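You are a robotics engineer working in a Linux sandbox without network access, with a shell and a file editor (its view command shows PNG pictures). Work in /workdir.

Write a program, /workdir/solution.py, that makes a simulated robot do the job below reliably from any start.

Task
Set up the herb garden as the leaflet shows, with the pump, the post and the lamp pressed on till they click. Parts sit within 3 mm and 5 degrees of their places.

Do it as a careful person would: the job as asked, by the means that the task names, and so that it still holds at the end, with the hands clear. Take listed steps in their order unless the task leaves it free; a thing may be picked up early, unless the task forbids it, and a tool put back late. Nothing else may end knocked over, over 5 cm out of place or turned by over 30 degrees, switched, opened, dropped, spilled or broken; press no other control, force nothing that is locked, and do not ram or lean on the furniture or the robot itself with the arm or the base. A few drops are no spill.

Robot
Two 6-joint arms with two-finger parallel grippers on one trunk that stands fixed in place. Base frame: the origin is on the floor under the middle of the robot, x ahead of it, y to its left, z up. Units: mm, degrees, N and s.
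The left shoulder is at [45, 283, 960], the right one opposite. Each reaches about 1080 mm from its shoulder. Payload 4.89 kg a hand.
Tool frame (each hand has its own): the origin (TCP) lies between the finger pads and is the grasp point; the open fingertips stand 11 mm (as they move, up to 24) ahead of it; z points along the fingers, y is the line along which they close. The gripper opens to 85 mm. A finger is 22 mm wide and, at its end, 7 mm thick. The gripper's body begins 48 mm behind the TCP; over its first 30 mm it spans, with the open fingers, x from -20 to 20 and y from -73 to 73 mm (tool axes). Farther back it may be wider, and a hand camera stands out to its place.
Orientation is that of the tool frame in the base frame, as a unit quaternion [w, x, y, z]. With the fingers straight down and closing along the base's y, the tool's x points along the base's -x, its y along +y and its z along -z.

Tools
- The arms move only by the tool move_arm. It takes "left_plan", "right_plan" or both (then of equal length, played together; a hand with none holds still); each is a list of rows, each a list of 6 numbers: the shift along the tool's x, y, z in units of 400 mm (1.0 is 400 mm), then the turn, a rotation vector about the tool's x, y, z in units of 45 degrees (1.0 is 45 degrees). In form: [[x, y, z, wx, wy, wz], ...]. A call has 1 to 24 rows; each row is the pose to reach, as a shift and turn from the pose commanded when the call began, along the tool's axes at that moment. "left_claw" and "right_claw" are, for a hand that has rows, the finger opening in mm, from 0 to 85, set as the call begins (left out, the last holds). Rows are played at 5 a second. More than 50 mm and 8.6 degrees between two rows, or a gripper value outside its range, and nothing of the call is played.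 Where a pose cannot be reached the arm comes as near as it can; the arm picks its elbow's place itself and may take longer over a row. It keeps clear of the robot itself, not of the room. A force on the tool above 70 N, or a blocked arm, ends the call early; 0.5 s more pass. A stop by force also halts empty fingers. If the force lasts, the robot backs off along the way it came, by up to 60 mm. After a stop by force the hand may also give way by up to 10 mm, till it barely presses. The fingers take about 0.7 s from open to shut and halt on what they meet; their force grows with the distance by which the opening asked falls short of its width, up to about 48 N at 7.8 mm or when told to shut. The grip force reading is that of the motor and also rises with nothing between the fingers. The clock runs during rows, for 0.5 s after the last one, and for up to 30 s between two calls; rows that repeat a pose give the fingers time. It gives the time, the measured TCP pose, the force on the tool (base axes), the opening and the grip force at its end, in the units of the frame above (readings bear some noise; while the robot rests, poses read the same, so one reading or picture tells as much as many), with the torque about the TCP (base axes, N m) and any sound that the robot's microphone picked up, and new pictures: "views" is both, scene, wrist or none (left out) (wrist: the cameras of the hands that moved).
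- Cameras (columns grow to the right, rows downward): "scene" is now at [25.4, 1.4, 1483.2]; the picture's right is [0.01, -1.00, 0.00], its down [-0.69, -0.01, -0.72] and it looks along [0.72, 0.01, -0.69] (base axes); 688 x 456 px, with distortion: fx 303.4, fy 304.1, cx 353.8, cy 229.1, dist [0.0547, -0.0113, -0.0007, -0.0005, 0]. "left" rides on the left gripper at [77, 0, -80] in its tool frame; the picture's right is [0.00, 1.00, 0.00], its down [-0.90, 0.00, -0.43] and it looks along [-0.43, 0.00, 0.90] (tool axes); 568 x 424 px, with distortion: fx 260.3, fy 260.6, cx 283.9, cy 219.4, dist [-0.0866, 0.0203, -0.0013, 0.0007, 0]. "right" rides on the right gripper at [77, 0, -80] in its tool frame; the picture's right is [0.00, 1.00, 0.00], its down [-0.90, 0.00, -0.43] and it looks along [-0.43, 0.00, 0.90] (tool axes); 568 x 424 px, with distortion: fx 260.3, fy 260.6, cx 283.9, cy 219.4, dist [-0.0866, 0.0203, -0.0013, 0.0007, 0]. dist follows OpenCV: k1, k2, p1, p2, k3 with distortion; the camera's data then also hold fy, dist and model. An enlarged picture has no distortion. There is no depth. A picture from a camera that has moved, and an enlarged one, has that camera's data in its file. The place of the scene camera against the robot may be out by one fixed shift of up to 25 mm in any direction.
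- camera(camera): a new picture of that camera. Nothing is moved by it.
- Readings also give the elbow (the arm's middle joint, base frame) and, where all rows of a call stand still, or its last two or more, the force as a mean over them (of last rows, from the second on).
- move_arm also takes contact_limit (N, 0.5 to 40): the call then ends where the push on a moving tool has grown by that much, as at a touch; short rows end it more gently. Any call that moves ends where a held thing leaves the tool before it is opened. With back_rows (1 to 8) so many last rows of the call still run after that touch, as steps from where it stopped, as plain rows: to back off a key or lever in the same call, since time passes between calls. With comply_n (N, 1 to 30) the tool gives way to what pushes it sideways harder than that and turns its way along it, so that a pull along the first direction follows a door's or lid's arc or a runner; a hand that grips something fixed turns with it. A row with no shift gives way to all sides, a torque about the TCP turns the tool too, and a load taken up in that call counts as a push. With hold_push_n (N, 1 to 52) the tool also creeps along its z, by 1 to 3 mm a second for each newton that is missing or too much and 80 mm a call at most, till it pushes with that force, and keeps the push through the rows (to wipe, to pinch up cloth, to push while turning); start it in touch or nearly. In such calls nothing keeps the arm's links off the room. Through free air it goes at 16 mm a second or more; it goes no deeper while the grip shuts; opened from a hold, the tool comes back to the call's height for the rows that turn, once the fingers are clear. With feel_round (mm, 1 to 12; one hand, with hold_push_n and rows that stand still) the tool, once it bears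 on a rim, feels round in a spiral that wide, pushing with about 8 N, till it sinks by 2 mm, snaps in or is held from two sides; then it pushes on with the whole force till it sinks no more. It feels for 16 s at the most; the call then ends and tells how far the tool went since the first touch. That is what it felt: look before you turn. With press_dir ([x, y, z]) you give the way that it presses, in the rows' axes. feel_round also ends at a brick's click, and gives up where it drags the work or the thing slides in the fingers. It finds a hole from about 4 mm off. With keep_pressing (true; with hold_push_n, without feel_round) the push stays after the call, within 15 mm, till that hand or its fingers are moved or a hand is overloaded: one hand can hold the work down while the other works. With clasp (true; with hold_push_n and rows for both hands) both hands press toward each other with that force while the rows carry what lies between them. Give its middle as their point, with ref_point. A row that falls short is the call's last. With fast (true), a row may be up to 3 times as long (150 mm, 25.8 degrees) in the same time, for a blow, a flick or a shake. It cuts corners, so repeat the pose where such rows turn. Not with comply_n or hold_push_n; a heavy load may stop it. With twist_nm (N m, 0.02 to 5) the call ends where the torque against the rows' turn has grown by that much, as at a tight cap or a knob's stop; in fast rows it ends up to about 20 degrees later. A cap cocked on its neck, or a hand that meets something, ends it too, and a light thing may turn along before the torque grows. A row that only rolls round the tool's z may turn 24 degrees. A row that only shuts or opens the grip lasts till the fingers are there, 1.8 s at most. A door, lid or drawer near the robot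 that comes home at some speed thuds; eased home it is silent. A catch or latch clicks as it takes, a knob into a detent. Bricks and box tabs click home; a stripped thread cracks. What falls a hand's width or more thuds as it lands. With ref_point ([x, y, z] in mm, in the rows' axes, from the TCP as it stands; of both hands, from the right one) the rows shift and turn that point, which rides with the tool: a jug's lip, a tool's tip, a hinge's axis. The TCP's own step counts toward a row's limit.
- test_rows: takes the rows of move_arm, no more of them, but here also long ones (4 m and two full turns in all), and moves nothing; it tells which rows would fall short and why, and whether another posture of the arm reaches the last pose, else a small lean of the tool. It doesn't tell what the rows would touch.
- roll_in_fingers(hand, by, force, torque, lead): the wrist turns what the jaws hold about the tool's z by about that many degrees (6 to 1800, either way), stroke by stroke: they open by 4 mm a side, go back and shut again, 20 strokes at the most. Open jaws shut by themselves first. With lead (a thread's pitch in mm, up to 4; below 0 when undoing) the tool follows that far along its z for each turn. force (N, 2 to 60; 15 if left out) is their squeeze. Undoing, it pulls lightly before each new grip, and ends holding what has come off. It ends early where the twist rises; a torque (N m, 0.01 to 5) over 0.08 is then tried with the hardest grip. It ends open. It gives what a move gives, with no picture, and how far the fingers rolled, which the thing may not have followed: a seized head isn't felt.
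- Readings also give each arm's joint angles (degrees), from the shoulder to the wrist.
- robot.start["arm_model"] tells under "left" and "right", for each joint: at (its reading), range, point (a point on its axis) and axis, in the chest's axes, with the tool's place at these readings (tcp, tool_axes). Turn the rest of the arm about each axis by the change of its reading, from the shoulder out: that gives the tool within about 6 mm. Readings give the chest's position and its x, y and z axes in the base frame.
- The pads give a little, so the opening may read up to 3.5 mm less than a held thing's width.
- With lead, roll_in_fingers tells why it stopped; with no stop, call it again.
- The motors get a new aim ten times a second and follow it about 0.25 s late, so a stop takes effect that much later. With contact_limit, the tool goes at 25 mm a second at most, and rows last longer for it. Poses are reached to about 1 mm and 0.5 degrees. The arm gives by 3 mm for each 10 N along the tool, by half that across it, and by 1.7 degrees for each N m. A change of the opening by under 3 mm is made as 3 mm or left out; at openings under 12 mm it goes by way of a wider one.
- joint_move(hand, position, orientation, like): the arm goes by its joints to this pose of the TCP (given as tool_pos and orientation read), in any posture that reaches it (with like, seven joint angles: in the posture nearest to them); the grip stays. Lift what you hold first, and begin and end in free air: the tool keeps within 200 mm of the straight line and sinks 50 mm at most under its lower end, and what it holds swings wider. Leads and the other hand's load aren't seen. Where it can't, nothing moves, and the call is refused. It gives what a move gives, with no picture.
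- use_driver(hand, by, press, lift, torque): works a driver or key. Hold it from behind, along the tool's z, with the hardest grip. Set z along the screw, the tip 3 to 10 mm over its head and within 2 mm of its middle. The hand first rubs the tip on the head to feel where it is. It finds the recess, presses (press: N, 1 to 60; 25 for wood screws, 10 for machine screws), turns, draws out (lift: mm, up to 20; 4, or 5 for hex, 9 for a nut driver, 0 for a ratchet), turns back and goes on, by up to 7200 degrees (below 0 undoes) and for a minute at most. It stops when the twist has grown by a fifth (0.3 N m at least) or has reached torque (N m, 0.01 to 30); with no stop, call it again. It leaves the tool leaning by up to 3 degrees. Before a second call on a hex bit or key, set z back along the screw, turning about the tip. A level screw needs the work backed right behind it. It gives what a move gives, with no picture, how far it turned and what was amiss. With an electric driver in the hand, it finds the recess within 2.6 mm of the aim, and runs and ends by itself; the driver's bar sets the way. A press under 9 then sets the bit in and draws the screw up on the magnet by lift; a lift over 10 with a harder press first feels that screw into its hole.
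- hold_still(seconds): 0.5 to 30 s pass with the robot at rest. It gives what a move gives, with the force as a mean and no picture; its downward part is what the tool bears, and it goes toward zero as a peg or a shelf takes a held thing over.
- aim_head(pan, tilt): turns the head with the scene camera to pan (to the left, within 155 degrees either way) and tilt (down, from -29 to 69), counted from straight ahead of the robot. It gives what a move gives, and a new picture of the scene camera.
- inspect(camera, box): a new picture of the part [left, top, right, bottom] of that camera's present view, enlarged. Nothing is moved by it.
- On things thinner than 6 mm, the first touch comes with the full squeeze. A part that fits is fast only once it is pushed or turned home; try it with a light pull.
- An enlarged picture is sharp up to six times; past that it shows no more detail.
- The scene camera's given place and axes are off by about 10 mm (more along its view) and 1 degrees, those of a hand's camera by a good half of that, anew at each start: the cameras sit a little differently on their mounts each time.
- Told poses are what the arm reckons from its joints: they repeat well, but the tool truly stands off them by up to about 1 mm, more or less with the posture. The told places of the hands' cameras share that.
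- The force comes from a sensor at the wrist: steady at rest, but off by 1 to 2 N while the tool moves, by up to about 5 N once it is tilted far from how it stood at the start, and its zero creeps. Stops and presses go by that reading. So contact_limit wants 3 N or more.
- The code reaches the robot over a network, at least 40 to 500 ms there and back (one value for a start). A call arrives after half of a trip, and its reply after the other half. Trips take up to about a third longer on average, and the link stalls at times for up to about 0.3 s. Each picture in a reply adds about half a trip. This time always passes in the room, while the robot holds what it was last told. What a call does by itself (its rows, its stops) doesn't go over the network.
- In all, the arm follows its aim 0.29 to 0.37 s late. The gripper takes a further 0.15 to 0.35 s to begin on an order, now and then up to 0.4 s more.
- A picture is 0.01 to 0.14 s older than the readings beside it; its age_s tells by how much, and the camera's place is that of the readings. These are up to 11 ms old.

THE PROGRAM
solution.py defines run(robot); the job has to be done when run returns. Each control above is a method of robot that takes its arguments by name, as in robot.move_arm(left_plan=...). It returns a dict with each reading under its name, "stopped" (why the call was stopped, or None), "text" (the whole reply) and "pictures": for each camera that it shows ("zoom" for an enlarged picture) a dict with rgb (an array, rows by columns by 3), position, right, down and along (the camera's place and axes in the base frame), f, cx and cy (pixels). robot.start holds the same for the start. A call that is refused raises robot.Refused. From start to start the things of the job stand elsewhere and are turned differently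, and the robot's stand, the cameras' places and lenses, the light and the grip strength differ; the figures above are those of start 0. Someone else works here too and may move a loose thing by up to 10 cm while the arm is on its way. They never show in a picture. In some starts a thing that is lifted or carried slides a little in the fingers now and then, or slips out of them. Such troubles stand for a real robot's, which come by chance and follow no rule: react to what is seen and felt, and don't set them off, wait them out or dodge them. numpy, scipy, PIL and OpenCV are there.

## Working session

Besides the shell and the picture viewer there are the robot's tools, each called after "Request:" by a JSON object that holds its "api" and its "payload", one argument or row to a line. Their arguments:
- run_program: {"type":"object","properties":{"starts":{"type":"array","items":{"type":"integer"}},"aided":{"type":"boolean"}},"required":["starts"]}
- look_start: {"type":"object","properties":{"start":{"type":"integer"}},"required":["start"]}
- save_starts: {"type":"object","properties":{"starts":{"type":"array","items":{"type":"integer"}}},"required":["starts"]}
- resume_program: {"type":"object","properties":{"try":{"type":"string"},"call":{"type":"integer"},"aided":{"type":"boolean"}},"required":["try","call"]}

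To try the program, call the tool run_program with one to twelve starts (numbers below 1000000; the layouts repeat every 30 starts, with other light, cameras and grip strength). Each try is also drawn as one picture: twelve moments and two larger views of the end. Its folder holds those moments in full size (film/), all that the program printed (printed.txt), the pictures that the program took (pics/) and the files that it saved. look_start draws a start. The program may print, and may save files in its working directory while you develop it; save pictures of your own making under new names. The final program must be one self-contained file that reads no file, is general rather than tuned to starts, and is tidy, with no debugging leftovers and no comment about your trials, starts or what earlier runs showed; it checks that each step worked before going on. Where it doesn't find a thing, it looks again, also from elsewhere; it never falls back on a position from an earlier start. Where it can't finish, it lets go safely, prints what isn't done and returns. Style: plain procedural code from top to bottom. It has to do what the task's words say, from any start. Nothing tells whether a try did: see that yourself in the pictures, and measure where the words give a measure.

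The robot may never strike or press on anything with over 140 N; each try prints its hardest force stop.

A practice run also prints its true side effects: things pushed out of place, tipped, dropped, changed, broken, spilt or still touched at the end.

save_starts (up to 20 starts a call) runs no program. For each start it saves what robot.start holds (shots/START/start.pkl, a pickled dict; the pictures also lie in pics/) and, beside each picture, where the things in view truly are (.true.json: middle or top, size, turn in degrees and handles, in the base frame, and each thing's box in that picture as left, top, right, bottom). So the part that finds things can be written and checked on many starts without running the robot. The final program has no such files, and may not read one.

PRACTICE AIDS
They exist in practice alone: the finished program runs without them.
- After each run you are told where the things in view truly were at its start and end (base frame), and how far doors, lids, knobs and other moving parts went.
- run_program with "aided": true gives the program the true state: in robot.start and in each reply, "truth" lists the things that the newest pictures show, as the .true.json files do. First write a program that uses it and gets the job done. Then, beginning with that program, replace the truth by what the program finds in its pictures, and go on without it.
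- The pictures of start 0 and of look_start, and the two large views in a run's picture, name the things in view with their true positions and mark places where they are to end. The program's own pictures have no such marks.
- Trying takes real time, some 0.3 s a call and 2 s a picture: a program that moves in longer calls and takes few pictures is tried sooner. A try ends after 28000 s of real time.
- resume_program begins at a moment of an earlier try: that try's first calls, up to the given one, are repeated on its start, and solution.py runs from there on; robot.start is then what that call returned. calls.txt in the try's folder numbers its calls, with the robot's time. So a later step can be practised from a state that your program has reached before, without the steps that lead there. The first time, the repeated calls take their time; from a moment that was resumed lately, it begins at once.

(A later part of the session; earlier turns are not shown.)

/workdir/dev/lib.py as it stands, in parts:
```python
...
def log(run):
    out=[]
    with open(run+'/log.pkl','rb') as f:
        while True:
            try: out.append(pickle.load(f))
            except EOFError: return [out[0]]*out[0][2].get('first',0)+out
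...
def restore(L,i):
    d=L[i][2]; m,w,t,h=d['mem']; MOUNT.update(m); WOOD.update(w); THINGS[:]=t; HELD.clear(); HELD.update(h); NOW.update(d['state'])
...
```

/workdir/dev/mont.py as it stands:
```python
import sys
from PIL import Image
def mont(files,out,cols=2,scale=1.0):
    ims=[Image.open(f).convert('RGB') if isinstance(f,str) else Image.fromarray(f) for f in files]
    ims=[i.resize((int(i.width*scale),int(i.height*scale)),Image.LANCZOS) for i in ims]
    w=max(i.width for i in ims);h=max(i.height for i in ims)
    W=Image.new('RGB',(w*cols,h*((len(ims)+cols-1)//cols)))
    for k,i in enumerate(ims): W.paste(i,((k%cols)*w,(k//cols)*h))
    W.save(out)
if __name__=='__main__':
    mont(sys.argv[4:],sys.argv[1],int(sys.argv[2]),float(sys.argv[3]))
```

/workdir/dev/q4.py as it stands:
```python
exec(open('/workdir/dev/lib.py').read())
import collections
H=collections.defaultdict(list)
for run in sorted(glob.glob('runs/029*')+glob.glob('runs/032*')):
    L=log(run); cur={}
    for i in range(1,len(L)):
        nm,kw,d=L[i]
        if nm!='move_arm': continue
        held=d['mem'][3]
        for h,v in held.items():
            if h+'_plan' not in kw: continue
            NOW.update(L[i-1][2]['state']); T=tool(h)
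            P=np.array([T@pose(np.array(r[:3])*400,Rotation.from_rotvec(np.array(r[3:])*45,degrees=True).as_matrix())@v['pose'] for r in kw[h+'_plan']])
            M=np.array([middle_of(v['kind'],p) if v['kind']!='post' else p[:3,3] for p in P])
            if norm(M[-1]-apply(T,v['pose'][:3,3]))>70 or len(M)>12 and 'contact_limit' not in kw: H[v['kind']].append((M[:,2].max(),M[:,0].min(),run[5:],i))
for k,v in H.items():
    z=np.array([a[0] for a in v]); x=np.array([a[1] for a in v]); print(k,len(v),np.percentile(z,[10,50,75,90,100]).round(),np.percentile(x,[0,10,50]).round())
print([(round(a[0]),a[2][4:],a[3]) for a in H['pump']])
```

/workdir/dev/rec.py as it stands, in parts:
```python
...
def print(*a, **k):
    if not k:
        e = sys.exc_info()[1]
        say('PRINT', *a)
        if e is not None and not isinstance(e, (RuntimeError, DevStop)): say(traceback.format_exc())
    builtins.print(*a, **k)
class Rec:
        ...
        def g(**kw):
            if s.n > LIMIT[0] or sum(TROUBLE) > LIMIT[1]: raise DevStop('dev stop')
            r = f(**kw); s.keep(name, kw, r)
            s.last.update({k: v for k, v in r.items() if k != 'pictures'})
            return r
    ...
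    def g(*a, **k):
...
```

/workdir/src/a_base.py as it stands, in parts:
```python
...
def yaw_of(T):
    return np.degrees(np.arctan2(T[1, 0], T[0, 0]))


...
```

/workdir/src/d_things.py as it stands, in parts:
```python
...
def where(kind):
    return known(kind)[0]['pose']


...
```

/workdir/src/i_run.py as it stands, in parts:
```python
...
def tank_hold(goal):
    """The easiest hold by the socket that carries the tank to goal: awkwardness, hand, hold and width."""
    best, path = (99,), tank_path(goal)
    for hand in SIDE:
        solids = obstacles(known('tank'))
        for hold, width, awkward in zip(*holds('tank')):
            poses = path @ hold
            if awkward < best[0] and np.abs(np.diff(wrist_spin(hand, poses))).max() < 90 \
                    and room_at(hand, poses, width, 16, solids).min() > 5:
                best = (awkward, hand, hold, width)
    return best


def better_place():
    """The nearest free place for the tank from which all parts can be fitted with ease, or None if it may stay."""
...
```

```bash
cd /workdir; cat src/e_find.py; cat dev.sh build.sh st.sh
```

```text
# ---------------------------------------------------------------- finding things

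def ramp(values, low, high):
    return np.clip((values - low) / (high - low), 0, 1)


def learn_colours(pictures):
    """Take the bare table's colour as the reference for a camera."""
    logs = np.log(np.concatenate([p['rgb'][::4, ::4].reshape(-1, 3) for p in pictures]) + 6)
    logs = logs[logs[:, 0] - logs[:, 2] > .2]
    wood = np.median(logs[logs.mean(1) > np.median(logs.mean(1))], 0)
    WOOD[pictures[0]['hand']] = wood - wood.mean()


def likeness(picture, kind):
    """For each pixel, from 0 to 1, how well its colour suits a kind of thing."""
    if not picture['maps']:
        r, g, b = np.moveaxis(cv2.GaussianBlur(np.log(picture['rgb'] + 6), (0, 0), 1) - WOOD[picture['hand']], 2, 0)
        blue, green, light = b - r, g - (r + b) / 2, (r + g + b) / 3
        light = light - np.nanpercentile(np.r_[light[::4, ::4].ravel(), 0], 75)
        grey = ramp(blue, .65, .5) * ramp(green, .16, .08)
        maps = {'green': ramp(green, .07, .18) * ramp(green + .45 * blue, .1, .2),
                'yellow': ramp(blue, -.12, -.3) * ramp(green + .25 * blue, -.03, .03) * ramp(green + .45 * blue, .2, .1),
                'plug': ramp(light, -.75, -1.1) * ramp(blue, .05, -.05) * ramp(green, .1, .03),
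                'dome': grey * ramp(blue + 3.9 * green, .05, .13) * ramp(blue, -.05, .03) * ramp(light, -1.2, -.8),
                'cap': ramp(blue, .6, 1),
                'pump': np.maximum(ramp(blue, .5, .8), ramp(blue, 0, .12) * ramp(light, -.55, -.85)) * ramp(green, .1, .03),
                'post': ramp(blue, -.4, -.7) * ramp(green + .25 * blue, -.05, -.15),
                'lamp': grey * ramp(blue, .06, .14) * ramp(light, -.3, -.05),
                'leaflet': ramp(blue, .1, .2) * ramp(light, -1.1, -.7),
                'table': ramp(blue, .2, .12) * ramp(light, -1.2, -.8)}
        deck = np.isnan(without(picture, known('deck'))['rgb'][..., 0]) & np.isfinite(green)
        if deck.any():      # against the deck, a dome shows only by a tinge of green
            maps['dome'][deck] *= ramp(green[deck] - np.percentile(green[deck], 30), .012, .026)
        picture['maps'] = {name: values.astype('f4') for name, values in maps.items()}
    return picture['maps'][kind]


def scan(layer, template, attitudes, low, high, cell):
    """Slide a template over an area in each attitude. Returns the locally best poses and their scores, best first.

    layer(points) rates a level grid of points; template(attitude) gives points and their weights.
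    """
    templates = [template(A) for A in attitudes]
    edge = int(max(np.abs(points[:, :2]).max() for points, _ in templates) / cell) + 2
    nx, ny = ((np.array(high) - low) / cell).astype(int) + 1
    floor = grid(np.arange(-edge, nx + edge), np.arange(-edge, ny + edge), [0]).reshape(nx + 2 * edge, -1, 3) * cell + [*low, 0]
    layers, best, which = {}, np.full((nx, ny), -9.), np.zeros((nx, ny), int)
    for k, (points, weights) in enumerate(templates):
        total = 0
        for (i, j, z), weight in zip(np.round(points / [cell, cell, 4]).astype(int) + [edge, edge, 0], weights.tolist()):
            if z not in layers:
                layers[z] = layer(floor + 4 * z * UP)
            total = total + weight * layers[z][i:i + nx, j:j + ny]
        which[total.real > best] = k
        best = np.maximum(best, total.real)
    peaks = np.argwhere(best == ndimage.maximum_filter(best, int(24 / cell) | 1))
    peaks = sorted(peaks.tolist(), key=lambda p: -best[p[0], p[1]])[:30]
    return [(shift(low[0] + i * cell, low[1] + j * cell, 0) @ attitudes[which[i, j]], best[i, j]) for i, j in peaks]


def votes(pictures, kind, least=1.3):
    """A layer function: how well the pictures, of which there should be at least so many, agree that points have a kind's colour."""
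    def layer(points):
        values = np.array([sample(likeness(p, kind), project(p, points)) for p in pictures])
        return ((np.nansum(values, 0) / np.maximum(np.isfinite(values).sum(0), min(len(pictures), least))) ** 2).astype('f4')
    return layer


def densest(pictures, kind, low, high, top):
    """The point over an area, and under a height, about which the pictures agree most on the colour of a kind."""
    axes = [np.arange(a, b, 3) for a, b in zip((*low, TABLE - 6), (*high, top))]
    points = grid(*axes)
    agreement = votes(pictures, kind, 2.3)(points).reshape([len(axis) for axis in axes])
    return points[ndimage.gaussian_filter(agreement, 2.5, mode='constant').argmax()]


def attitudes_about(point, step):
    """Poses at a point whose z axes point every way, about step degrees apart."""
    angles = [(yaw, tilt) for tilt in np.arange(0, 180.1, step)
              for yaw in np.linspace(0, 360, int(360 / step * np.sin(np.radians(tilt))) + 1, endpoint=False)]
    return np.array([pose(point, axes) for axes in Rotation.from_euler('ZY', angles, degrees=True).as_matrix()])


def region(inside, outside):
    weights = np.r_[np.full(len(inside), 1 / len(inside)), np.full(len(outside), -1 / len(outside))]
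    return lambda A: (apply(A, np.vstack([inside[:, :3], outside[:, :3]])), weights)


def find_flat(pictures, kind, low, high, level=None):
    """The pose of the tank, deck, rack or card, from the directions of edges in the plane of its top."""
    def layer(points):
        total = 0
        for p in pictures:
            view = cv2.GaussianBlur(sample(p['soft'], project(p, points)), (0, 0), .6)
            slope = np.nan_to_num(np.gradient(view, axis=0) + 1j * np.gradient(view, axis=1))
            double = (slope ** 2).sum(2)
            total = total + double / (np.abs(double) + .04)
        return ndimage.gaussian_filter(total / len(pictures), .7).astype('c8')

    def template(A):
        rows = FLAT[kind][::2]
        tangents = rows[:, 3:] @ A[:3, :3].T
        return apply(A, rows[:, :3]), -(tangents[:, 0] - 1j * tangents[:, 1]) ** 2 / len(rows)

    found = scan(layer, template, [flat((level or LEVEL[kind]) * UP, yaw) for yaw in range(0, 360, 3)], low, high, 3)
    starts = [T @ turn('z', angle) for T, _ in found[:3] for angle in (0, 180)]
    return best_fit(pictures, kind, starts, LYING if kind == 'deck' else LEVELLED)


def best_fit(pictures, kind, starts, slack, reaches=(6, 4, 3, 2, 1.5)):
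    fits = [refine(pictures, T, outline_of(kind), slack, reaches) for T in starts]
    scores = [support(pictures, T, outline_of(kind)) for T in fits]
    return fits[np.argmax(scores)], max(scores)


def find_lamp(pictures, low, high):
    """The lamp, either way up, on the table, the card or the garden."""
    inside = np.vstack([grid(range(-110, 111, 20), (-14, 14), [-4]), grid((-7, 7), (38, 53, 68, 83), [-4])])
    outside = np.vstack([grid(range(-110, 111, 20), [-37], [-8]), grid((-105, -80, -55, -32, 32, 55, 80, 105), [37], [-8]),
                         grid((-131, 131), (-12, 12), [-8]), grid((-30, 30), (55, 70, 85), [-8])])
    rests = [(744, 0), (752, 15), (761, 8), (772, 0)]
    if known('deck', fitted=True):
        rests += [(z, tilt) for z in (850, 878) for tilt in (-12, 0, 12)]
    attitudes = [flat(z * UP, yaw) @ turn('x', tilt) for yaw in range(0, 360, 4) for z, tilt in rests]
    T = scan(votes(pictures, 'lamp'), region(inside, outside), attitudes, low, high, 4)[0][0]
    starts = [flat((*T[:2, 3], z), yaw_of(T)) @ turn('x', tilt) @ turn('y', roll)
              for z, tilt in rests if abs(z - T[2, 3]) < 40 for roll in (-6, 0, 6)]
    T, score = best_fit(pictures, 'lamp', starts, TUMBLED, ROUGH)
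    face = apply(T, grid(range(-100, 101), range(-15, 16), [0]))
    if np.nanmean([sample(likeness(p, 'cap'), project(p, face)) for p in pictures]) > .015:     # its blue lights show
        return best_fit(pictures, 'lamp', [start @ OVERTURNED for start in starts], TUMBLED, ROUGH)
    return T, score


def find_post(pictures, low, high):
    """The post: in its holder, or in any attitude with its orange top at the likeliest point."""
    poses = attitudes_about(densest(pictures, 'post', low, high, 1010), 2) @ shift(0, 0, -190)
    poses = poses[poses[:, 2, 3] > TABLE - 12]
    shafts = poses[:, None, :3, 3] + np.arange(8, 171, 9)[:, None] * poses[:, None, :3, 2]
    ridge = 0
    for p in pictures:
        across = unit(np.cross(poses[:, None, :3, 2], camera(p)[:3, 3] - shafts))
        left, middle, right = (sample(p['soft'], project(p, shafts + k * across)) for k in (-14, 0, 14))
        ridge += np.nan_to_num(np.minimum(norm(middle - left, axis=2), norm(middle - right, axis=2)).clip(max=2), nan=.5).mean(1)
    starts = [where('rack') @ HOLDER]
    for k in range(6):
        best = poses[ridge.argmax() if k else 0]      # the first one stands upright
        starts += [best @ turn('z', roll) for roll in range(0, 180, 30)]
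        ridge[angle_between(poses[:, :3, 2], best[:3, 2]) < 5] = 0
    return best_fit(pictures, 'post', starts, (8, 8, 8, 3, 3, 15), ROUGH)


def find_leaflet(pictures, low, high):
    inside, outside = (frame((148, 0, 0), 148 + k, 210 + k, 0, 35) for k in (-7, 9))
    attitudes = [flat((TABLE + 3) * UP, yaw) @ turn('y', -62) for yaw in range(-45, 46, 3)]
    return scan(votes(pictures, 'leaflet'), region(inside, outside), attitudes, low, high, 6)[0]


def find_corner(pictures):
    """The front right corner of the table."""
    bare = votes(pictures, 'table')(grid(range(450, 1000, 5), range(-750, 250, 5), [TABLE]).reshape(110, 200, 3)) > .3
    front = 450 + 5 * np.argmax(bare[:, 70:].mean(1) > .3)
    return shift(front, -750 + 5 * np.argmax(bare[50:].mean(0) > .3), TABLE)


def levels_at(spot):
    """The heights at which a small part near a spot may rest."""
    levels, covered = [], False
    for thing in known(*TOPS):
        T, top = thing['pose'], TOPS[thing['kind']]
        beyond = (np.abs(apply(inv(T), (*spot, T[2, 3]))[:2]) - top[:2]).max()
        levels += [round(T[2, 3] + top[2])] * bool(beyond < 15)
        covered = covered or beyond < -25
    seat = apply(where('tank'), PLACE['pump'])
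    levels += [round(seat[2] + 3)] * bool(norm(spot - seat[:2]) < 30)
    return sorted(levels + [TABLE] * (not covered))


def attitudes_of(kind, level):
    """The ways in which a round part can rest on a level, in groups; each has its middle over the origin."""
    height = size_of(kind)[1]
    tilt = {'green': 81.4, 'yellow': 81.4, 'plug': 87, 'cap': 101}.get(kind, 90)
    axle = max(r * np.sin(np.radians(tilt)) - (z - height / 2) * np.cos(np.radians(tilt)) for r, z in PROFILE[kind])
    ways = [(0, height / 2), (180, height / 2), (tilt, axle)]
    if abs(level - LEVEL['rack']) < 4 and kind not in ('dome', 'pump'):
        ways += [(0, height / 2 - 13)]
    if level == TABLE and kind == 'pump':
        ways += [(68, 27), (114, 27)]
    return [[flat((level + z) * UP, yaw) @ turn('y', tilt) @ shift(0, 0, -height / 2)
             for yaw in range(0, 360, 15 if tilt % 180 else 360)] for tilt, z in ways]


def contrast(pictures, kind, T):
    """How much more the colour of a kind shows just inside a round part's outline than around it."""
    hull, total = bodies_of(kind, T)[0], np.zeros(4)
    for p in pictures:
        corners = cv2.convexHull(project(p, hull))[:, 0]
        lengths = np.r_[0, np.cumsum(norm(corners - np.roll(corners, -1, 0), axis=1))]
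        border = np.transpose([np.interp(np.linspace(0, lengths[-1], 41), lengths, np.r_[c, c[0]]) for c in corners.T])
        outward = unit(np.diff(border, axis=0))[:, ::-1] * [1, -1] * p['f'] / norm(camera(p)[:3, 3] - T[:3, 3])
        inner, outer = (sample(likeness(p, kind), (border[1:] + border[:-1]) / 2 + k * outward) for k in (-3.5, 3))
        total += [np.nansum(inner), np.isfinite(inner).sum(), np.nansum(outer), np.isfinite(outer).sum()]
    return total[0] / max(total[1], 30) - total[2] / max(total[3], 30)


def belief(pictures, kind, T):
    return (support(pictures, T, outline_of(kind)) + contrast(pictures, kind, T)) / 2


def in_garden(T):
    return (np.abs(apply(inv(where('tank')), T[:3, 3]) + 20 * UP) < (135, 65, 80)).all()


def settle(pictures, kind, T, reaches=(4, 3, 2, 1.5)):
    """Fit a round part that stands or lies near a pose; in the garden it may be perched on something."""
    slack = (2, 4, 4, 8, 4) if abs(T[2, 2]) < .95 else (4, 4, 3, 3, 3) if in_garden(T) else (4, 4, 1, .5, .5)
    return refine(pictures, T, outline_of(kind), (*slack, FIXED), reaches)


def find_perched(pictures, kind, low, high):
    """The likeliest round part in an area, at any height and in any attitude, and the belief in it."""
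    height = size_of(kind)[1]
    centre = densest(pictures, kind, low, high, 900)
    starts = [T @ shift(0, 0, -height * share) for T in attitudes_about(centre, 22.5) for share in (.35, .5, .65)]
    starts.sort(key=lambda T: -contrast(pictures, kind, T))
    fits = [refine(pictures, T, outline_of(kind), (8, 8, 8, 15, 15, FIXED), ROUGH) for T in starts[:16]]
    return max(((T, belief(pictures, kind, T)) for T in fits), key=lambda fit: fit[1])


def find_round(pictures, kind, low, high, count):
    """The likeliest parts of a round kind in an area, as (pose, belief), best first."""
    radius, height = size_of(kind)
    inside = np.vstack([ring((0, 0, z), np.interp(z, *np.transpose(PROFILE[kind])[::-1]) - 4, 6)
                        for z in np.linspace(5, height - 5, 4)])
    outside = np.vstack([ring((0, 0, z), radius + 6, 10) for z in (4, height / 2, height - 4)]
                        + [ring((0, 0, z), radius / 2, 3) for z in (-7, height + 7)])
    layer, template = votes(pictures, kind), region(inside, outside)
    levels = {level for spot in grid(*np.linspace(low, high, 7).T) for level in levels_at(spot)}
    attitudes = [A for level in levels for group in attitudes_of(kind, level) for A in group[::2]]
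    found = []
    for rough, score in scan(layer, template, attitudes, low, high, 2.5)[:2 * count + 2]:
        spot = middle_of(kind, rough)[:2]
        if score < .1:
            break
        starts = [scan(layer, template, half, spot - 16, spot + 16, 2)[0][0] for level in levels_at(spot)
                  for group in attitudes_of(kind, level) for half in (group[:12], group[12:]) if half]
        fits = [settle(pictures, kind, T) for T in starts]
        best = middle_of(kind, max(fits, key=lambda T: belief(pictures, kind, T)))
        fits += [settle(pictures, kind, shift(*best[:2], T[2, 3])) for T in starts if T[2, 2] > .99]
        beliefs = [belief(pictures, kind, T) + .04 * (T[2, 2] > .95) for T in fits]
        found.append((settle(pictures, kind, fits[np.argmax(beliefs)]), max(beliefs)))
    found.sort(key=lambda fit: -fit[1])
    return [(T, score) for k, (T, score) in enumerate(found)
            if all(norm(middle_of(kind, T) - middle_of(kind, U)) > 1.8 * radius for U, _ in found[:k])]
#!/bin/bash
cd /workdir; ./build.sh src/*.py dev/rec.py "$@"
#!/bin/bash
# ./build.sh files... -> solution.py
cd /workdir; cat "$@" > solution.py; python3 -m py_compile solution.py
#!/bin/bash
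# st.sh runglob : stop heights of every lowering, per run
for r in /workdir/runs/$1; do echo -n "${r##*/}: "; awk '/ fit /{k=$4} /=lower/{t=$9; sub(/>/,"",t); sub(/t/,"",t); if(k!="green"&&k!="yellow"&&k!="plug"|| $4>(k=="plug"?12:4.5)) printf "%s%.1f/%.0f ", substr(k,1,2), $4, 180-t} /  set_down/{printf "SD "} / search /{printf "S "} /=pick False/{printf "P! "} /=sits None/{printf "sits! "} /=tamp False/{printf "tamp! "} /slipped/{printf "SLIP "}' $r/trace.txt; echo; done
```

```bash
cd /workdir; export OMP_NUM_THREADS=1; sed -i "s/obstacles(known('tank'))/obstacles(known(fitted=True))/" src/i_run.py; grep -n "fitted=True))" src/i_run.py; cat > dev/q5.py <<'E'
exec(open('/workdir/dev/lib.py').read())
import re
for run in sorted(glob.glob('runs/029*')+glob.glob('runs/032*')):
    L=log(run); c=[int(l.split()[0]) for l in open(run+'/trace.txt') if ' fit deck' in l][0]
    restore(L,c); t=time.time(); g=better_place()
    print(run[5:],where('tank')[:2,3],round(yaw_of(where('tank'))),None if g is None else (g[:2,3],round(yaw_of(g))),'%.1f s'%(time.time()-t))
E
python3 dev/q5.py; python3 dev/q4.py | head -9
```

```text
24:        solids = obstacles(known(fitted=True))
43:    solids = obstacles(known(fitted=True))[1:] + [solid(where('corner'), (-490, 0, 0), (500, 3000, 3000))]
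029_start101 [766.89  37.91] 170 None 0.1 s
029_start103 [756.52 -24.74] 87 None 0.1 s
029_start104 [811.13  47.5 ] -177 None 1.5 s
029_start105 [755.97  80.48] -94 None 0.1 s
029_start107 [759.62  11.62] 163 None 0.2 s
029_start108 [773.19  81.11] 35 None 0.2 s
029_start110 [770.03  24.22] -176 None 0.1 s
029_start90 [837.78  31.79] 90 None 0.2 s
029_start91 [811.53  19.6 ] 14 None 0.2 s
029_start95 [829.26  -6.  ] 7 None 0.2 s
029_start97 [770.05  48.99] 21 None 0.2 s
029_start98 [839.82 -12.68] 0 None 0.1 s
032_start1 [812.26  20.  ] 14 None 0.2 s
032_start12 [816.48  58.68] 7 None 0.1 s
032_start16 [853.26 134.52] -22 (array([813.26,  54.52]), 8) 1.3 s
032_start21 [733.98  73.92] -117 None 0.2 s
032_start24 [830.09   5.5 ] -1 None 0.1 s
032_start25 [764.05 111.77] -165 None 0.3 s
032_start5 [828.5   -6.21] 7 None 0.2 s
032_start9 [728.76  40.36] 127 None 0.1 s
tank 2 [838. 838. 839. 839. 839.] [762. 762. 764.]
pump 54 [ 905.  986. 1010. 1039. 1095.] [664. 711. 764.]
deck 26 [ 870.  871.  875. 1000. 1011.] [674. 684. 735.]
green 37 [ 888.  889.  918.  919. 1018.] [604. 608. 675.]
yellow 21 [ 889.  919.  994.  995. 1055.] [606. 621. 674.]
plug 50 [ 901.  930.  931.  998. 1106.] [379. 613. 729.]
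dome 66 [ 917.  952. 1009. 1039. 1127.] [602. 643. 734.]
cap 7 [901. 931. 932. 932. 932.] [664. 666. 717.]
post 19 [853. 854. 884. 914. 932.] [667. 694. 763.]
```

```bash
cd /workdir; ./dev.sh
```

```text
(no output)
```

Request:
{"api": "run_program", "payload": {
  "starts": [122,125,126,127,128,130,133,134,136,139,142,147]
}}

```text
start 122: the program ran to its end; ended at 1344 s after 527 calls; force stops 0; side effects: none; picture: runs/033_start122/film.png
truly, at the start (base frame, mm): garden tank middle [770.0, 14.0, 777.0], turned 8.0 degrees; planting deck middle [708.0, 363.0, 756.0], turned -90.0 degrees; green pod basket middle [633.0, -145.0, 759.0], turned 68.0 degrees; peat plug middle [753.0, -126.0, 762.0], turned -2.0 degrees; pod dome middle [792.0, -172.0, 765.0], turned -90.0 degrees; green pod basket middle [675.0, -280.0, 764.0], turned -90.0 degrees; peat plug middle [730.0, -226.0, 767.0], turned -90.0 degrees; pod dome middle [792.0, -226.0, 765.0], turned -90.0 degrees; green pod basket middle [608.0, -371.0, 759.0], turned 18.0 degrees; peat plug middle [730.0, -280.0, 767.0], turned -90.0 degrees; pod dome middle [792.0, -280.0, 765.0], turned -90.0 degrees; yellow pod basket middle [624.0, -217.0, 759.0], turned 125.0 degrees; peat plug middle [952.0, -245.0, 762.0], turned 42.0 degrees; pod dome middle [792.0, -334.0, 765.0], turned -90.0 degrees; yellow pod basket middle [661.0, -451.0, 759.0], turned 121.0 degrees; peat plug middle [730.0, -388.0, 767.0], turned -90.0 degrees
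truly, at the end (base frame, mm): garden tank middle [769.0, 9.0, 777.0], turned 10.0 degrees; planting deck middle [770.0, -5.0, 831.0], turned 10.0 degrees; green pod basket middle [766.0, 18.0, 810.0], turned 108.0 degrees; peat plug middle [818.0, -23.0, 817.0], turned 11.0 degrees; pod dome middle [683.0, 4.0, 846.0], turned -80.0 degrees; green pod basket middle [683.0, 4.0, 810.0], turned -99.0 degrees; peat plug middle [733.0, -38.0, 817.0], turned -80.0 degrees; pod dome middle [850.0, 33.0, 846.0], turned -80.0 degrees; green pod basket middle [850.0, 33.0, 810.0], turned -61.0 degrees; peat plug middle [850.0, 33.0, 817.0], turned 174.0 degrees; pod dome middle [767.0, 18.0, 846.0], turned -65.0 degrees; yellow pod basket middle [817.0, -23.0, 810.0], turned -176.0 degrees; peat plug middle [682.0, 4.0, 817.0], turned 65.0 degrees; pod dome middle [733.0, -37.0, 846.0], turned -65.0 degrees; yellow pod basket middle [733.0, -38.0, 810.0], turned 163.0 degrees; peat plug middle [767.0, 18.0, 817.0], turned -64.0 degrees
Trying again, as the pump has slipped out of the right hand
Trying again, as the pump has slipped out of the right hand
Trying again, as the pump has slipped out of the right hand
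Trying again, as the green has slipped out of the right hand
Trying again, as there is no room to take the cap
Trying again, as there is no room to take the cap
Trying again, as there is no room to take the cap
dev stop
cpu 98

start 125: the program ran to its end; ended at 850 s after 360 calls; force stops 0; side effects: none; picture: runs/033_start125/film.png
truly, at the start (base frame, mm): garden tank middle [827.0, 8.0, 777.0], turned 7.0 degrees; planting deck middle [674.0, 349.0, 756.0], turned -90.0 degrees; green pod basket middle [675.0, -172.0, 764.0], turned -90.0 degrees; peat plug middle [671.0, -125.0, 762.0], turned -57.0 degrees; pod dome middle [792.0, -172.0, 765.0], turned -90.0 degrees; green pod basket middle [610.0, -191.0, 759.0], turned 118.0 degrees; peat plug middle [730.0, -226.0, 767.0], turned -90.0 degrees; pod dome middle [957.0, -240.0, 747.0], turned -72.0 degrees; green pod basket middle [613.0, -298.0, 759.0], turned -55.0 degrees; peat plug middle [730.0, -280.0, 767.0], turned -90.0 degrees; pod dome middle [792.0, -280.0, 765.0], turned -90.0 degrees; yellow pod basket middle [603.0, -360.0, 759.0], turned -48.0 degrees; peat plug middle [675.0, -334.0, 767.0], turned 96.0 degrees; pod dome middle [726.0, -362.0, 765.0], turned -85.0 degrees; yellow pod basket middle [701.0, -434.0, 759.0], turned -72.0 degrees; peat plug middle [642.0, -438.0, 762.0], turned -157.0 degrees
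truly, at the end (base frame, mm): garden tank middle [825.0, 4.0, 777.0], turned 7.0 degrees; planting deck middle [827.0, -10.0, 831.0], turned 7.0 degrees; green pod basket middle [908.0, 25.0, 810.0], turned -175.0 degrees; peat plug middle [908.0, 26.0, 817.0], turned -55.0 degrees; pod dome middle [824.0, 14.0, 846.0], turned -53.0 degrees; green pod basket middle [824.0, 14.0, 810.0], turned 158.0 degrees; peat plug middle [873.0, -30.0, 818.0], turned 172.0 degrees; pod dome middle [740.0, 5.0, 846.0], turned -54.0 degrees; green pod basket middle [740.0, 4.0, 810.0], turned -32.0 degrees; peat plug middle [824.0, 14.0, 817.0], turned -68.0 degrees; pod dome middle [908.0, 25.0, 846.0], turned -68.0 degrees; yellow pod basket middle [788.0, -41.0, 810.0], turned -29.0 degrees; peat plug middle [789.0, -41.0, 817.0], turned 124.0 degrees; pod dome middle [789.0, -41.0, 846.0], turned -62.0 degrees; yellow pod basket middle [873.0, -30.0, 810.0], turned -35.0 degrees; peat plug middle [740.0, 4.0, 817.0], turned -113.0 degrees
The herb garden is set up.
cpu 66

start 126: the program ran to its end; ended at 969 s after 376 calls; force stops 0; side effects: none; picture: runs/033_start126/film.png
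truly, at the start (base frame, mm): garden tank middle [769.0, 29.0, 777.0], turned -82.0 degrees; planting deck middle [692.0, 396.0, 756.0], turned -92.0 degrees; green pod basket middle [611.0, -204.0, 743.0], turned 67.0 degrees; peat plug middle [730.0, -172.0, 767.0], turned -90.0 degrees; pod dome middle [830.0, -155.0, 765.0], turned -90.0 degrees; green pod basket middle [675.0, -280.0, 764.0], turned -90.0 degrees; peat plug middle [604.0, -235.0, 762.0], turned -69.0 degrees; pod dome middle [609.0, -295.0, 747.0], turned 115.0 degrees; green pod basket middle [675.0, -334.0, 764.0], turned -90.0 degrees; peat plug middle [932.0, -221.0, 762.0], turned 44.0 degrees; pod dome middle [741.0, -246.0, 765.0], turned 77.0 degrees; yellow pod basket middle [675.0, -226.0, 764.0], turned -90.0 degrees; peat plug middle [607.0, -363.0, 762.0], turned -120.0 degrees; pod dome middle [792.0, -334.0, 765.0], turned -90.0 degrees; yellow pod basket middle [706.0, -438.0, 759.0], turned -145.0 degrees; peat plug middle [626.0, -423.0, 762.0], turned -90.0 degrees
truly, at the end (base frame, mm): garden tank middle [770.0, 29.0, 777.0], turned -81.0 degrees; planting deck middle [757.0, 27.0, 831.0], turned -81.0 degrees; green pod basket middle [794.0, -54.0, 810.0], turned -100.0 degrees; peat plug middle [738.0, -19.0, 817.0], turned -80.0 degrees; pod dome middle [780.0, 31.0, 846.0], turned -81.0 degrees; green pod basket middle [781.0, 31.0, 810.0], turned -83.0 degrees; peat plug middle [725.0, 65.0, 817.0], turned -53.0 degrees; pod dome middle [767.0, 114.0, 846.0], turned 169.0 degrees; green pod basket middle [767.0, 114.0, 810.0], turned -110.0 degrees; peat plug middle [794.0, -53.0, 817.0], turned 54.0 degrees; pod dome middle [793.0, -53.0, 846.0], turned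 86.0 degrees; yellow pod basket middle [738.0, -19.0, 810.0], turned -81.0 degrees; peat plug middle [780.0, 31.0, 817.0], turned -79.0 degrees; pod dome middle [738.0, -19.0, 846.0], turned -43.0 degrees; yellow pod basket middle [724.0, 65.0, 810.0], turned -106.0 degrees; peat plug middle [767.0, 114.0, 817.0], turned -51.0 degrees
Trying again, as the dome has slipped out of the right hand
The herb garden is set up.
cpu 68

start 127: the program ran to its end; ended at 945 s after 389 calls; force stops 0; side effects: none; picture: runs/033_start127/film.png
truly, at the start (base frame, mm): garden tank middle [764.0, 62.0, 777.0], turned 21.0 degrees; planting deck middle [729.0, 396.0, 756.0], turned -81.0 degrees; green pod basket middle [675.0, -122.0, 764.0], turned -90.0 degrees; peat plug middle [730.0, -122.0, 767.0], turned -90.0 degrees; pod dome middle [792.0, -122.0, 765.0], turned -90.0 degrees; green pod basket middle [607.0, -185.0, 759.0], turned -16.0 degrees; peat plug middle [730.0, -176.0, 767.0], turned -90.0 degrees; pod dome middle [792.0, -176.0, 765.0], turned -90.0 degrees; green pod basket middle [604.0, -248.0, 759.0], turned 66.0 degrees; peat plug middle [730.0, -230.0, 767.0], turned -90.0 degrees; pod dome middle [873.0, -168.0, 765.0], turned 124.0 degrees; yellow pod basket middle [941.0, -143.0, 759.0], turned -161.0 degrees; peat plug middle [730.0, -284.0, 767.0], turned -90.0 degrees; pod dome middle [603.0, -315.0, 747.0], turned -36.0 degrees; yellow pod basket middle [675.0, -338.0, 764.0], turned -90.0 degrees; peat plug middle [663.0, -387.0, 762.0], turned 99.0 degrees
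truly, at the end (base frame, mm): garden tank middle [766.0, 58.0, 777.0], turned 21.0 degrees; planting deck middle [772.0, 45.0, 831.0], turned 21.0 degrees; green pod basket middle [844.0, 97.0, 810.0], turned 115.0 degrees; peat plug middle [742.0, 5.0, 817.0], turned -84.0 degrees; pod dome middle [704.0, 71.0, 850.0], turned -33.0 degrees; green pod basket middle [683.0, 37.0, 810.0], turned 3.0 degrees; peat plug middle [843.0, 97.0, 817.0], turned 103.0 degrees; pod dome middle [796.0, 80.0, 846.0], turned 98.0 degrees; green pod basket middle [762.0, 67.0, 810.0], turned 42.0 degrees; peat plug middle [821.0, 35.0, 817.0], turned 51.0 degrees; pod dome middle [683.0, 36.0, 846.0], turned 143.0 degrees; yellow pod basket middle [741.0, 5.0, 810.0], turned -157.0 degrees; peat plug middle [762.0, 67.0, 817.0], turned -70.0 degrees; pod dome middle [741.0, 5.0, 846.0], turned -16.0 degrees; yellow pod basket middle [821.0, 35.0, 810.0], turned -143.0 degrees; peat plug middle [684.0, 37.0, 817.0], turned 132.0 degrees
Trying again, as the pump has slipped out of the left hand
The herb garden is set up.
cpu 75

start 128: the program ran to its end; ended at 956 s after 393 calls; force stops 0; side effects: none; picture: runs/033_start128/film.png
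truly, at the start (base frame, mm): garden tank middle [840.0, 2.0, 777.0], turned 0.0 degrees; planting deck middle [745.0, 330.0, 756.0], turned -99.0 degrees; green pod basket middle [725.0, -222.0, 764.0], turned -90.0 degrees; peat plug middle [703.0, -149.0, 762.0], turned 161.0 degrees; pod dome middle [842.0, -222.0, 765.0], turned -90.0 degrees; green pod basket middle [725.0, -330.0, 764.0], turned -90.0 degrees; peat plug middle [676.0, -414.0, 762.0], turned -127.0 degrees; pod dome middle [842.0, -276.0, 765.0], turned -90.0 degrees; green pod basket middle [725.0, -384.0, 764.0], turned -90.0 degrees; peat plug middle [780.0, -330.0, 767.0], turned -90.0 degrees; pod dome middle [783.0, -390.0, 765.0], turned -74.0 degrees; yellow pod basket middle [655.0, -250.0, 759.0], turned -132.0 degrees; peat plug middle [662.0, -321.0, 762.0], turned 67.0 degrees; pod dome middle [986.0, -296.0, 747.0], turned 136.0 degrees; yellow pod basket middle [718.0, -486.0, 759.0], turned 155.0 degrees; peat plug middle [892.0, -484.0, 762.0], turned -51.0 degrees
truly, at the end (base frame, mm): garden tank middle [837.0, 3.0, 777.0], turned -1.0 degrees; planting deck middle [837.0, -11.0, 831.0], turned -1.0 degrees; green pod basket middle [752.0, 14.0, 810.0], turned -76.0 degrees; peat plug middle [921.0, 13.0, 817.0], turned 23.0 degrees; pod dome middle [752.0, 15.0, 846.0], turned -76.0 degrees; green pod basket middle [921.0, 12.0, 810.0], turned 149.0 degrees; peat plug middle [836.0, 13.0, 817.0], turned -92.0 degrees; pod dome middle [836.0, 13.0, 846.0], turned -46.0 degrees; green pod basket middle [836.0, 13.0, 810.0], turned -119.0 degrees; peat plug middle [794.0, -35.0, 817.0], turned -61.0 degrees; pod dome middle [921.0, 12.0, 846.0], turned -164.0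 degrees; yellow pod basket middle [793.0, -36.0, 810.0], turned -119.0 degrees; peat plug middle [752.0, 14.0, 817.0], turned 99.0 degrees; pod dome middle [792.0, -35.0, 846.0], turned 149.0 degrees; yellow pod basket middle [878.0, -37.0, 810.0], turned -175.0 degrees; peat plug middle [878.0, -37.0, 817.0], turned -135.0 degrees
Trying again, as the dome has slipped out of the right hand
The herb garden is set up.
cpu 71

start 130: the program ran to its end; ended at 897 s after 371 calls; force stops 0; side effects: none; picture: runs/033_start130/film.png
truly, at the start (base frame, mm): garden tank middle [903.0, 104.0, 777.0], turned 18.0 degrees; planting deck middle [753.0, 435.0, 756.0], turned -93.0 degrees; green pod basket middle [725.0, -122.0, 764.0], turned -90.0 degrees; peat plug middle [780.0, -122.0, 767.0], turned -90.0 degrees; pod dome middle [842.0, -122.0, 765.0], turned -90.0 degrees; green pod basket middle [958.0, -161.0, 759.0], turned 99.0 degrees; peat plug middle [683.0, -156.0, 762.0], turned 84.0 degrees; pod dome middle [730.0, -214.0, 765.0], turned -74.0 degrees; green pod basket middle [725.0, -284.0, 764.0], turned -90.0 degrees; peat plug middle [780.0, -176.0, 767.0], turned -161.0 degrees; pod dome middle [842.0, -230.0, 765.0], turned -90.0 degrees; yellow pod basket middle [669.0, -264.0, 759.0], turned -173.0 degrees; peat plug middle [780.0, -284.0, 767.0], turned -90.0 degrees; pod dome middle [900.0, -173.0, 765.0], turned -90.0 degrees; yellow pod basket middle [725.0, -338.0, 764.0], turned -90.0 degrees; peat plug middle [675.0, -378.0, 762.0], turned 127.0 degrees
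truly, at the end (base frame, mm): garden tank middle [806.0, 64.0, 777.0], turned 2.0 degrees; planting deck middle [807.0, 51.0, 831.0], turned 2.0 degrees; green pod basket middle [806.0, 75.0, 810.0], turned 179.0 degrees; peat plug middle [850.0, 26.0, 817.0], turned 152.0 degrees; pod dome middle [805.0, 75.0, 846.0], turned -178.0 degrees; green pod basket middle [891.0, 78.0, 810.0], turned 139.0 degrees; peat plug middle [806.0, 75.0, 817.0], turned 4.0 degrees; pod dome middle [850.0, 26.0, 846.0], turned -161.0 degrees; green pod basket middle [722.0, 71.0, 810.0], turned -60.0 degrees; peat plug middle [766.0, 23.0, 817.0], turned -134.0 degrees; pod dome middle [765.0, 22.0, 846.0], turned -72.0 degrees; yellow pod basket middle [765.0, 22.0, 810.0], turned -158.0 degrees; peat plug middle [891.0, 77.0, 817.0], turned 173.0 degrees; pod dome middle [721.0, 70.0, 846.0], turned -73.0 degrees; yellow pod basket middle [850.0, 26.0, 810.0], turned -178.0 degrees; peat plug middle [721.0, 71.0, 817.0], turned 152.0 degrees
The herb garden is set up.
cpu 65

start 133: the program ran to its end; ended at 968 s after 415 calls; force stops 0; side effects: none; picture: runs/033_start133/film.png
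truly, at the start (base frame, mm): garden tank middle [742.0, -24.0, 777.0], turned 87.0 degrees; planting deck middle [685.0, 295.0, 756.0], turned -91.0 degrees; green pod basket middle [675.0, -222.0, 764.0], turned -90.0 degrees; peat plug middle [796.0, -490.0, 762.0], turned -178.0 degrees; pod dome middle [792.0, -222.0, 765.0], turned -90.0 degrees; green pod basket middle [675.0, -330.0, 764.0], turned -90.0 degrees; peat plug middle [964.0, -294.0, 762.0], turned -87.0 degrees; pod dome middle [862.0, -287.0, 765.0], turned 91.0 degrees; green pod basket middle [675.0, -384.0, 764.0], turned -90.0 degrees; peat plug middle [730.0, -330.0, 767.0], turned -90.0 degrees; pod dome middle [792.0, -330.0, 765.0], turned -90.0 degrees; yellow pod basket middle [621.0, -239.0, 759.0], turned -61.0 degrees; peat plug middle [952.0, -236.0, 762.0], turned -75.0 degrees; pod dome middle [816.0, -411.0, 765.0], turned -31.0 degrees; yellow pod basket middle [695.0, -488.0, 759.0], turned -7.0 degrees; peat plug middle [628.0, -481.0, 762.0], turned 125.0 degrees
truly, at the end (base frame, mm): garden tank middle [739.0, -21.0, 777.0], turned 87.0 degrees; planting deck middle [754.0, -22.0, 831.0], turned 87.0 degrees; green pod basket middle [730.0, -21.0, 810.0], turned -78.0 degrees; peat plug middle [734.0, 64.0, 817.0], turned -139.0 degrees; pod dome middle [725.0, -106.0, 846.0], turned -78.0 degrees; green pod basket middle [725.0, -106.0, 810.0], turned -78.0 degrees; peat plug middle [778.0, -65.0, 817.0], turned -80.0 degrees; pod dome middle [777.0, -65.0, 846.0], turned 102.0 degrees; green pod basket middle [734.0, 64.0, 810.0], turned -46.0 degrees; peat plug middle [782.0, 19.0, 817.0], turned -63.0 degrees; pod dome middle [734.0, 64.0, 846.0], turned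 -63.0 degrees; yellow pod basket middle [777.0, -66.0, 810.0], turned -50.0 degrees; peat plug middle [730.0, -21.0, 817.0], turned -63.0 degrees; pod dome middle [729.0, -21.0, 846.0], turned -3.0 degrees; yellow pod basket middle [781.0, 19.0, 810.0], turned -9.0 degrees; peat plug middle [726.0, -106.0, 817.0], turned 145.0 degrees
The herb garden is set up.
cpu 80

start 134: the program ran to its end; ended at 1001 s after 442 calls; force stops 0; side effects: none; picture: runs/033_start134/film.png
truly, at the start (base frame, mm): garden tank middle [812.0, 54.0, 777.0], turned -177.0 degrees; planting deck middle [742.0, 307.0, 756.0], turned -84.0 degrees; green pod basket middle [677.0, -140.0, 759.0], turned 67.0 degrees; peat plug middle [780.0, -172.0, 767.0], turned -90.0 degrees; pod dome middle [842.0, -172.0, 765.0], turned -90.0 degrees; green pod basket middle [725.0, -280.0, 764.0], turned -90.0 degrees; peat plug middle [665.0, -283.0, 762.0], turned 53.0 degrees; pod dome middle [842.0, -226.0, 765.0], turned -90.0 degrees; green pod basket middle [725.0, -334.0, 764.0], turned -90.0 degrees; peat plug middle [780.0, -280.0, 767.0], turned -90.0 degrees; pod dome middle [842.0, -280.0, 765.0], turned -90.0 degrees; yellow pod basket middle [670.0, -201.0, 759.0], turned 136.0 degrees; peat plug middle [965.0, -242.0, 762.0], turned 108.0 degrees; pod dome middle [667.0, -346.0, 747.0], turned 101.0 degrees; yellow pod basket middle [711.0, -434.0, 759.0], turned 82.0 degrees; peat plug middle [780.0, -388.0, 767.0], turned -90.0 degrees
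truly, at the end (base frame, mm): garden tank middle [813.0, 34.0, 777.0], turned -178.0 degrees; planting deck middle [813.0, 48.0, 831.0], turned -178.0 degrees; green pod basket middle [899.0, 27.0, 810.0], turned -67.0 degrees; peat plug middle [854.0, 75.0, 817.0], turned 122.0 degrees; pod dome middle [727.0, 20.0, 846.0], turned -72.0 degrees; green pod basket middle [728.0, 20.0, 810.0], turned -73.0 degrees; peat plug middle [899.0, 27.0, 817.0], turned 66.0 degrees; pod dome middle [813.0, 24.0, 846.0], turned -73.0 degrees; green pod basket middle [814.0, 24.0, 810.0], turned -86.0 degrees; peat plug middle [813.0, 24.0, 817.0], turned -73.0 degrees; pod dome middle [853.0, 75.0, 846.0], turned -69.0 degrees; yellow pod basket middle [853.0, 75.0, 810.0], turned 2.0 degrees; peat plug middle [769.0, 73.0, 817.0], turned 120.0 degrees; pod dome middle [898.0, 28.0, 846.0], turned -1.0 degrees; yellow pod basket middle [769.0, 72.0, 810.0], turned 116.0 degrees; peat plug middle [728.0, 20.0, 817.0], turned -58.0 degrees
Trying again, as the green has slipped out of the right hand
Trying again, as the lamp has slipped out of the left hand
The herb garden is set up.
cpu 74

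start 136: the program ran to its end; ended at 902 s after 386 calls; force stops 0; side effects: none; picture: runs/033_start136/film.png
truly, at the start (base frame, mm): garden tank middle [896.0, 85.0, 777.0], turned -23.0 degrees; planting deck middle [760.0, 419.0, 756.0], turned -81.0 degrees; green pod basket middle [680.0, -102.0, 759.0], turned 143.0 degrees; peat plug middle [780.0, -122.0, 767.0], turned -90.0 degrees; pod dome middle [842.0, -122.0, 765.0], turned -90.0 degrees; green pod basket middle [725.0, -230.0, 764.0], turned -90.0 degrees; peat plug middle [780.0, -176.0, 767.0], turned -90.0 degrees; pod dome middle [842.0, -176.0, 765.0], turned -90.0 degrees; green pod basket middle [660.0, -241.0, 759.0], turned 63.0 degrees; peat plug middle [780.0, -230.0, 767.0], turned -90.0 degrees; pod dome middle [918.0, -176.0, 765.0], turned -161.0 degrees; yellow pod basket middle [725.0, -176.0, 764.0], turned -90.0 degrees; peat plug middle [650.0, -291.0, 762.0], turned 44.0 degrees; pod dome middle [842.0, -284.0, 765.0], turned -90.0 degrees; yellow pod basket middle [678.0, -345.0, 759.0], turned -55.0 degrees; peat plug middle [810.0, -388.0, 762.0], turned 177.0 degrees
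truly, at the end (base frame, mm): garden tank middle [835.0, 44.0, 777.0], turned 9.0 degrees; planting deck middle [837.0, 30.0, 831.0], turned 9.0 degrees; green pod basket middle [834.0, 53.0, 810.0], turned -162.0 degrees; peat plug middle [917.0, 67.0, 817.0], turned 128.0 degrees; pod dome middle [799.0, -3.0, 846.0], turned -80.0 degrees; green pod basket middle [917.0, 67.0, 810.0], turned -66.0 degrees; peat plug middle [882.0, 11.0, 817.0], turned 145.0 degrees; pod dome middle [751.0, 41.0, 846.0], turned -66.0 degrees; green pod basket middle [750.0, 40.0, 810.0], turned 87.0 degrees; peat plug middle [800.0, -3.0, 817.0], turned -61.0 degrees; pod dome middle [882.0, 11.0, 846.0], turned -151.0 degrees; yellow pod basket middle [882.0, 11.0, 810.0], turned -82.0 degrees; peat plug middle [751.0, 40.0, 817.0], turned 72.0 degrees; pod dome middle [834.0, 53.0, 846.0], turned -66.0 degrees; yellow pod basket middle [799.0, -3.0, 810.0], turned -27.0 degrees; peat plug middle [834.0, 53.0, 817.0], turned -146.0 degrees
The herb garden is set up.
cpu 65

start 139: the program ran to its end; ended at 988 s after 401 calls; force stops 0; side effects: none; picture: runs/033_start139/film.png
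truly, at the start (base frame, mm): garden tank middle [827.0, 100.0, 777.0], turned 17.0 degrees; planting deck middle [738.0, 446.0, 756.0], turned -95.0 degrees; green pod basket middle [634.0, -105.0, 759.0], turned -40.0 degrees; peat plug middle [750.0, -122.0, 767.0], turned -90.0 degrees; pod dome middle [861.0, -123.0, 765.0], turned -178.0 degrees; green pod basket middle [695.0, -230.0, 764.0], turned -90.0 degrees; peat plug middle [750.0, -176.0, 767.0], turned -90.0 degrees; pod dome middle [958.0, -145.0, 747.0], turned -131.0 degrees; green pod basket middle [695.0, -284.0, 764.0], turned -90.0 degrees; peat plug middle [628.0, -317.0, 762.0], turned -78.0 degrees; pod dome middle [602.0, -185.0, 747.0], turned 135.0 degrees; yellow pod basket middle [695.0, -176.0, 764.0], turned -90.0 degrees; peat plug middle [750.0, -284.0, 767.0], turned -90.0 degrees; pod dome middle [809.0, -229.0, 765.0], turned 123.0 degrees; yellow pod basket middle [679.0, -385.0, 759.0], turned 96.0 degrees; peat plug middle [794.0, -76.0, 762.0], turned -55.0 degrees
truly, at the end (base frame, mm): garden tank middle [806.0, 79.0, 777.0], turned 17.0 degrees; planting deck middle [811.0, 66.0, 831.0], turned 17.0 degrees; green pod basket middle [885.0, 114.0, 810.0], turned -173.0 degrees; peat plug middle [886.0, 114.0, 817.0], turned -72.0 degrees; pod dome middle [722.0, 64.0, 846.0], turned -163.0 degrees; green pod basket middle [723.0, 65.0, 810.0], turned -74.0 degrees; peat plug middle [778.0, 29.0, 817.0], turned -73.0 degrees; pod dome middle [804.0, 89.0, 846.0], turned -84.0 degrees; green pod basket middle [804.0, 89.0, 810.0], turned -13.0 degrees; peat plug middle [723.0, 64.0, 817.0], turned -40.0 degrees; pod dome middle [886.0, 114.0, 846.0], turned 152.0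 degrees; yellow pod basket middle [859.0, 54.0, 810.0], turned -78.0 degrees; peat plug middle [804.0, 89.0, 817.0], turned -178.0 degrees; pod dome middle [778.0, 29.0, 846.0], turned 138.0 degrees; yellow pod basket middle [778.0, 29.0, 810.0], turned 128.0 degrees; peat plug middle [859.0, 54.0, 817.0], turned 162.0 degrees
Trying again, as the pump has slipped out of the right hand
The herb garden is set up.
cpu 74

start 142: the program ran to its end; ended at 261 s after 121 calls; force stops 0; side effects: herb pump on the floor; picture: runs/033_start142/film.png
truly, at the start (base frame, mm): garden tank middle [836.0, 1.0, 777.0], turned 173.0 degrees; planting deck middle [745.0, 331.0, 756.0], turned -96.0 degrees; green pod basket middle [635.0, -177.0, 759.0], turned -158.0 degrees; peat plug middle [626.0, -473.0, 762.0], turned -116.0 degrees; pod dome middle [792.0, -222.0, 765.0], turned -90.0 degrees; green pod basket middle [607.0, -259.0, 759.0], turned 25.0 degrees; peat plug middle [730.0, -276.0, 767.0], turned -90.0 degrees; pod dome middle [792.0, -276.0, 765.0], turned -90.0 degrees; green pod basket middle [675.0, -384.0, 764.0], turned -90.0 degrees; peat plug middle [612.0, -314.0, 762.0], turned 164.0 degrees; pod dome middle [676.0, -314.0, 765.0], turned -53.0 degrees; yellow pod basket middle [935.0, -288.0, 759.0], turned -73.0 degrees; peat plug middle [608.0, -362.0, 762.0], turned 31.0 degrees; pod dome middle [792.0, -384.0, 765.0], turned -90.0 degrees; yellow pod basket middle [675.0, -438.0, 764.0], turned -90.0 degrees; peat plug middle [691.0, -488.0, 762.0], turned 163.0 degrees
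truly, at the end (base frame, mm): garden tank middle [776.0, 1.0, 777.0], turned 173.0 degrees; planting deck middle [745.0, 331.0, 756.0], turned -96.0 degrees; green pod basket middle [635.0, -177.0, 759.0], turned -158.0 degrees; pod dome middle [792.0, -222.0, 765.0], turned -90.0 degrees; green pod basket middle [607.0, -259.0, 759.0], turned 25.0 degrees; peat plug middle [730.0, -276.0, 767.0], turned -90.0 degrees; pod dome middle [792.0, -276.0, 765.0], turned -90.0 degrees; green pod basket middle [675.0, -384.0, 764.0], turned -90.0 degrees; peat plug middle [612.0, -314.0, 762.0], turned 164.0 degrees; pod dome middle [676.0, -314.0, 765.0], turned -52.0 degrees; yellow pod basket middle [935.0, -288.0, 759.0], turned -73.0 degrees; peat plug middle [608.0, -362.0, 762.0], turned 31.0 degrees; pod dome middle [792.0, -384.0, 765.0], turned -90.0 degrees; filler stopper middle [860.0, -222.0, 750.0], turned -90.0 degrees; water pump middle [904.0, -762.0, 17.0], turned -30.0 degrees; lamp post middle [860.0, -330.0, 835.0], turned -90.0 degrees
dev stop
cpu 45

start 147: the program ran to its end; ended at 862 s after 378 calls; force stops 0; side effects: none; picture: runs/033_start147/film.png
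truly, at the start (base frame, mm): garden tank middle [829.0, -11.0, 777.0], turned 178.0 degrees; planting deck middle [702.0, 356.0, 756.0], turned -91.0 degrees; green pod basket middle [675.0, -172.0, 764.0], turned -90.0 degrees; peat plug middle [627.0, -142.0, 762.0], turned 132.0 degrees; pod dome middle [963.0, -471.0, 747.0], turned -124.0 degrees; green pod basket middle [675.0, -280.0, 764.0], turned -90.0 degrees; peat plug middle [730.0, -226.0, 767.0], turned -90.0 degrees; pod dome middle [792.0, -226.0, 765.0], turned -90.0 degrees; green pod basket middle [610.0, -349.0, 759.0], turned -154.0 degrees; peat plug middle [606.0, -228.0, 762.0], turned -90.0 degrees; pod dome middle [792.0, -280.0, 765.0], turned -90.0 degrees; yellow pod basket middle [608.0, -278.0, 759.0], turned -162.0 degrees; peat plug middle [612.0, -187.0, 762.0], turned 93.0 degrees; pod dome middle [732.0, -298.0, 765.0], turned -28.0 degrees; yellow pod basket middle [642.0, -437.0, 759.0], turned -49.0 degrees; peat plug middle [730.0, -388.0, 767.0], turned -90.0 degrees
truly, at the end (base frame, mm): garden tank middle [770.0, 9.0, 777.0], turned 178.0 degrees; planting deck middle [770.0, 22.0, 831.0], turned 178.0 degrees; green pod basket middle [770.0, -2.0, 810.0], turned -64.0 degrees; peat plug middle [814.0, 47.0, 817.0], turned 146.0 degrees; pod dome middle [728.0, 49.0, 846.0], turned 2.0 degrees; green pod basket middle [855.0, -4.0, 810.0], turned -76.0 degrees; peat plug middle [729.0, 49.0, 817.0], turned -76.0 degrees; pod dome middle [856.0, -4.0, 846.0], turned -17.0 degrees; green pod basket middle [684.0, 0.0, 810.0], turned -124.0 degrees; peat plug middle [855.0, -4.0, 817.0], turned -76.0 degrees; pod dome middle [684.0, 1.0, 846.0], turned -61.0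 degrees; yellow pod basket middle [729.0, 49.0, 810.0], turned -133.0 degrees; peat plug middle [769.0, -2.0, 817.0], turned 100.0 degrees; pod dome middle [814.0, 47.0, 846.0], turned 1.0 degrees; yellow pod basket middle [813.0, 47.0, 810.0], turned -8.0 degrees; peat plug middle [685.0, 1.0, 817.0], turned -62.0 degrees
The herb garden is set up.
cpu 66
```

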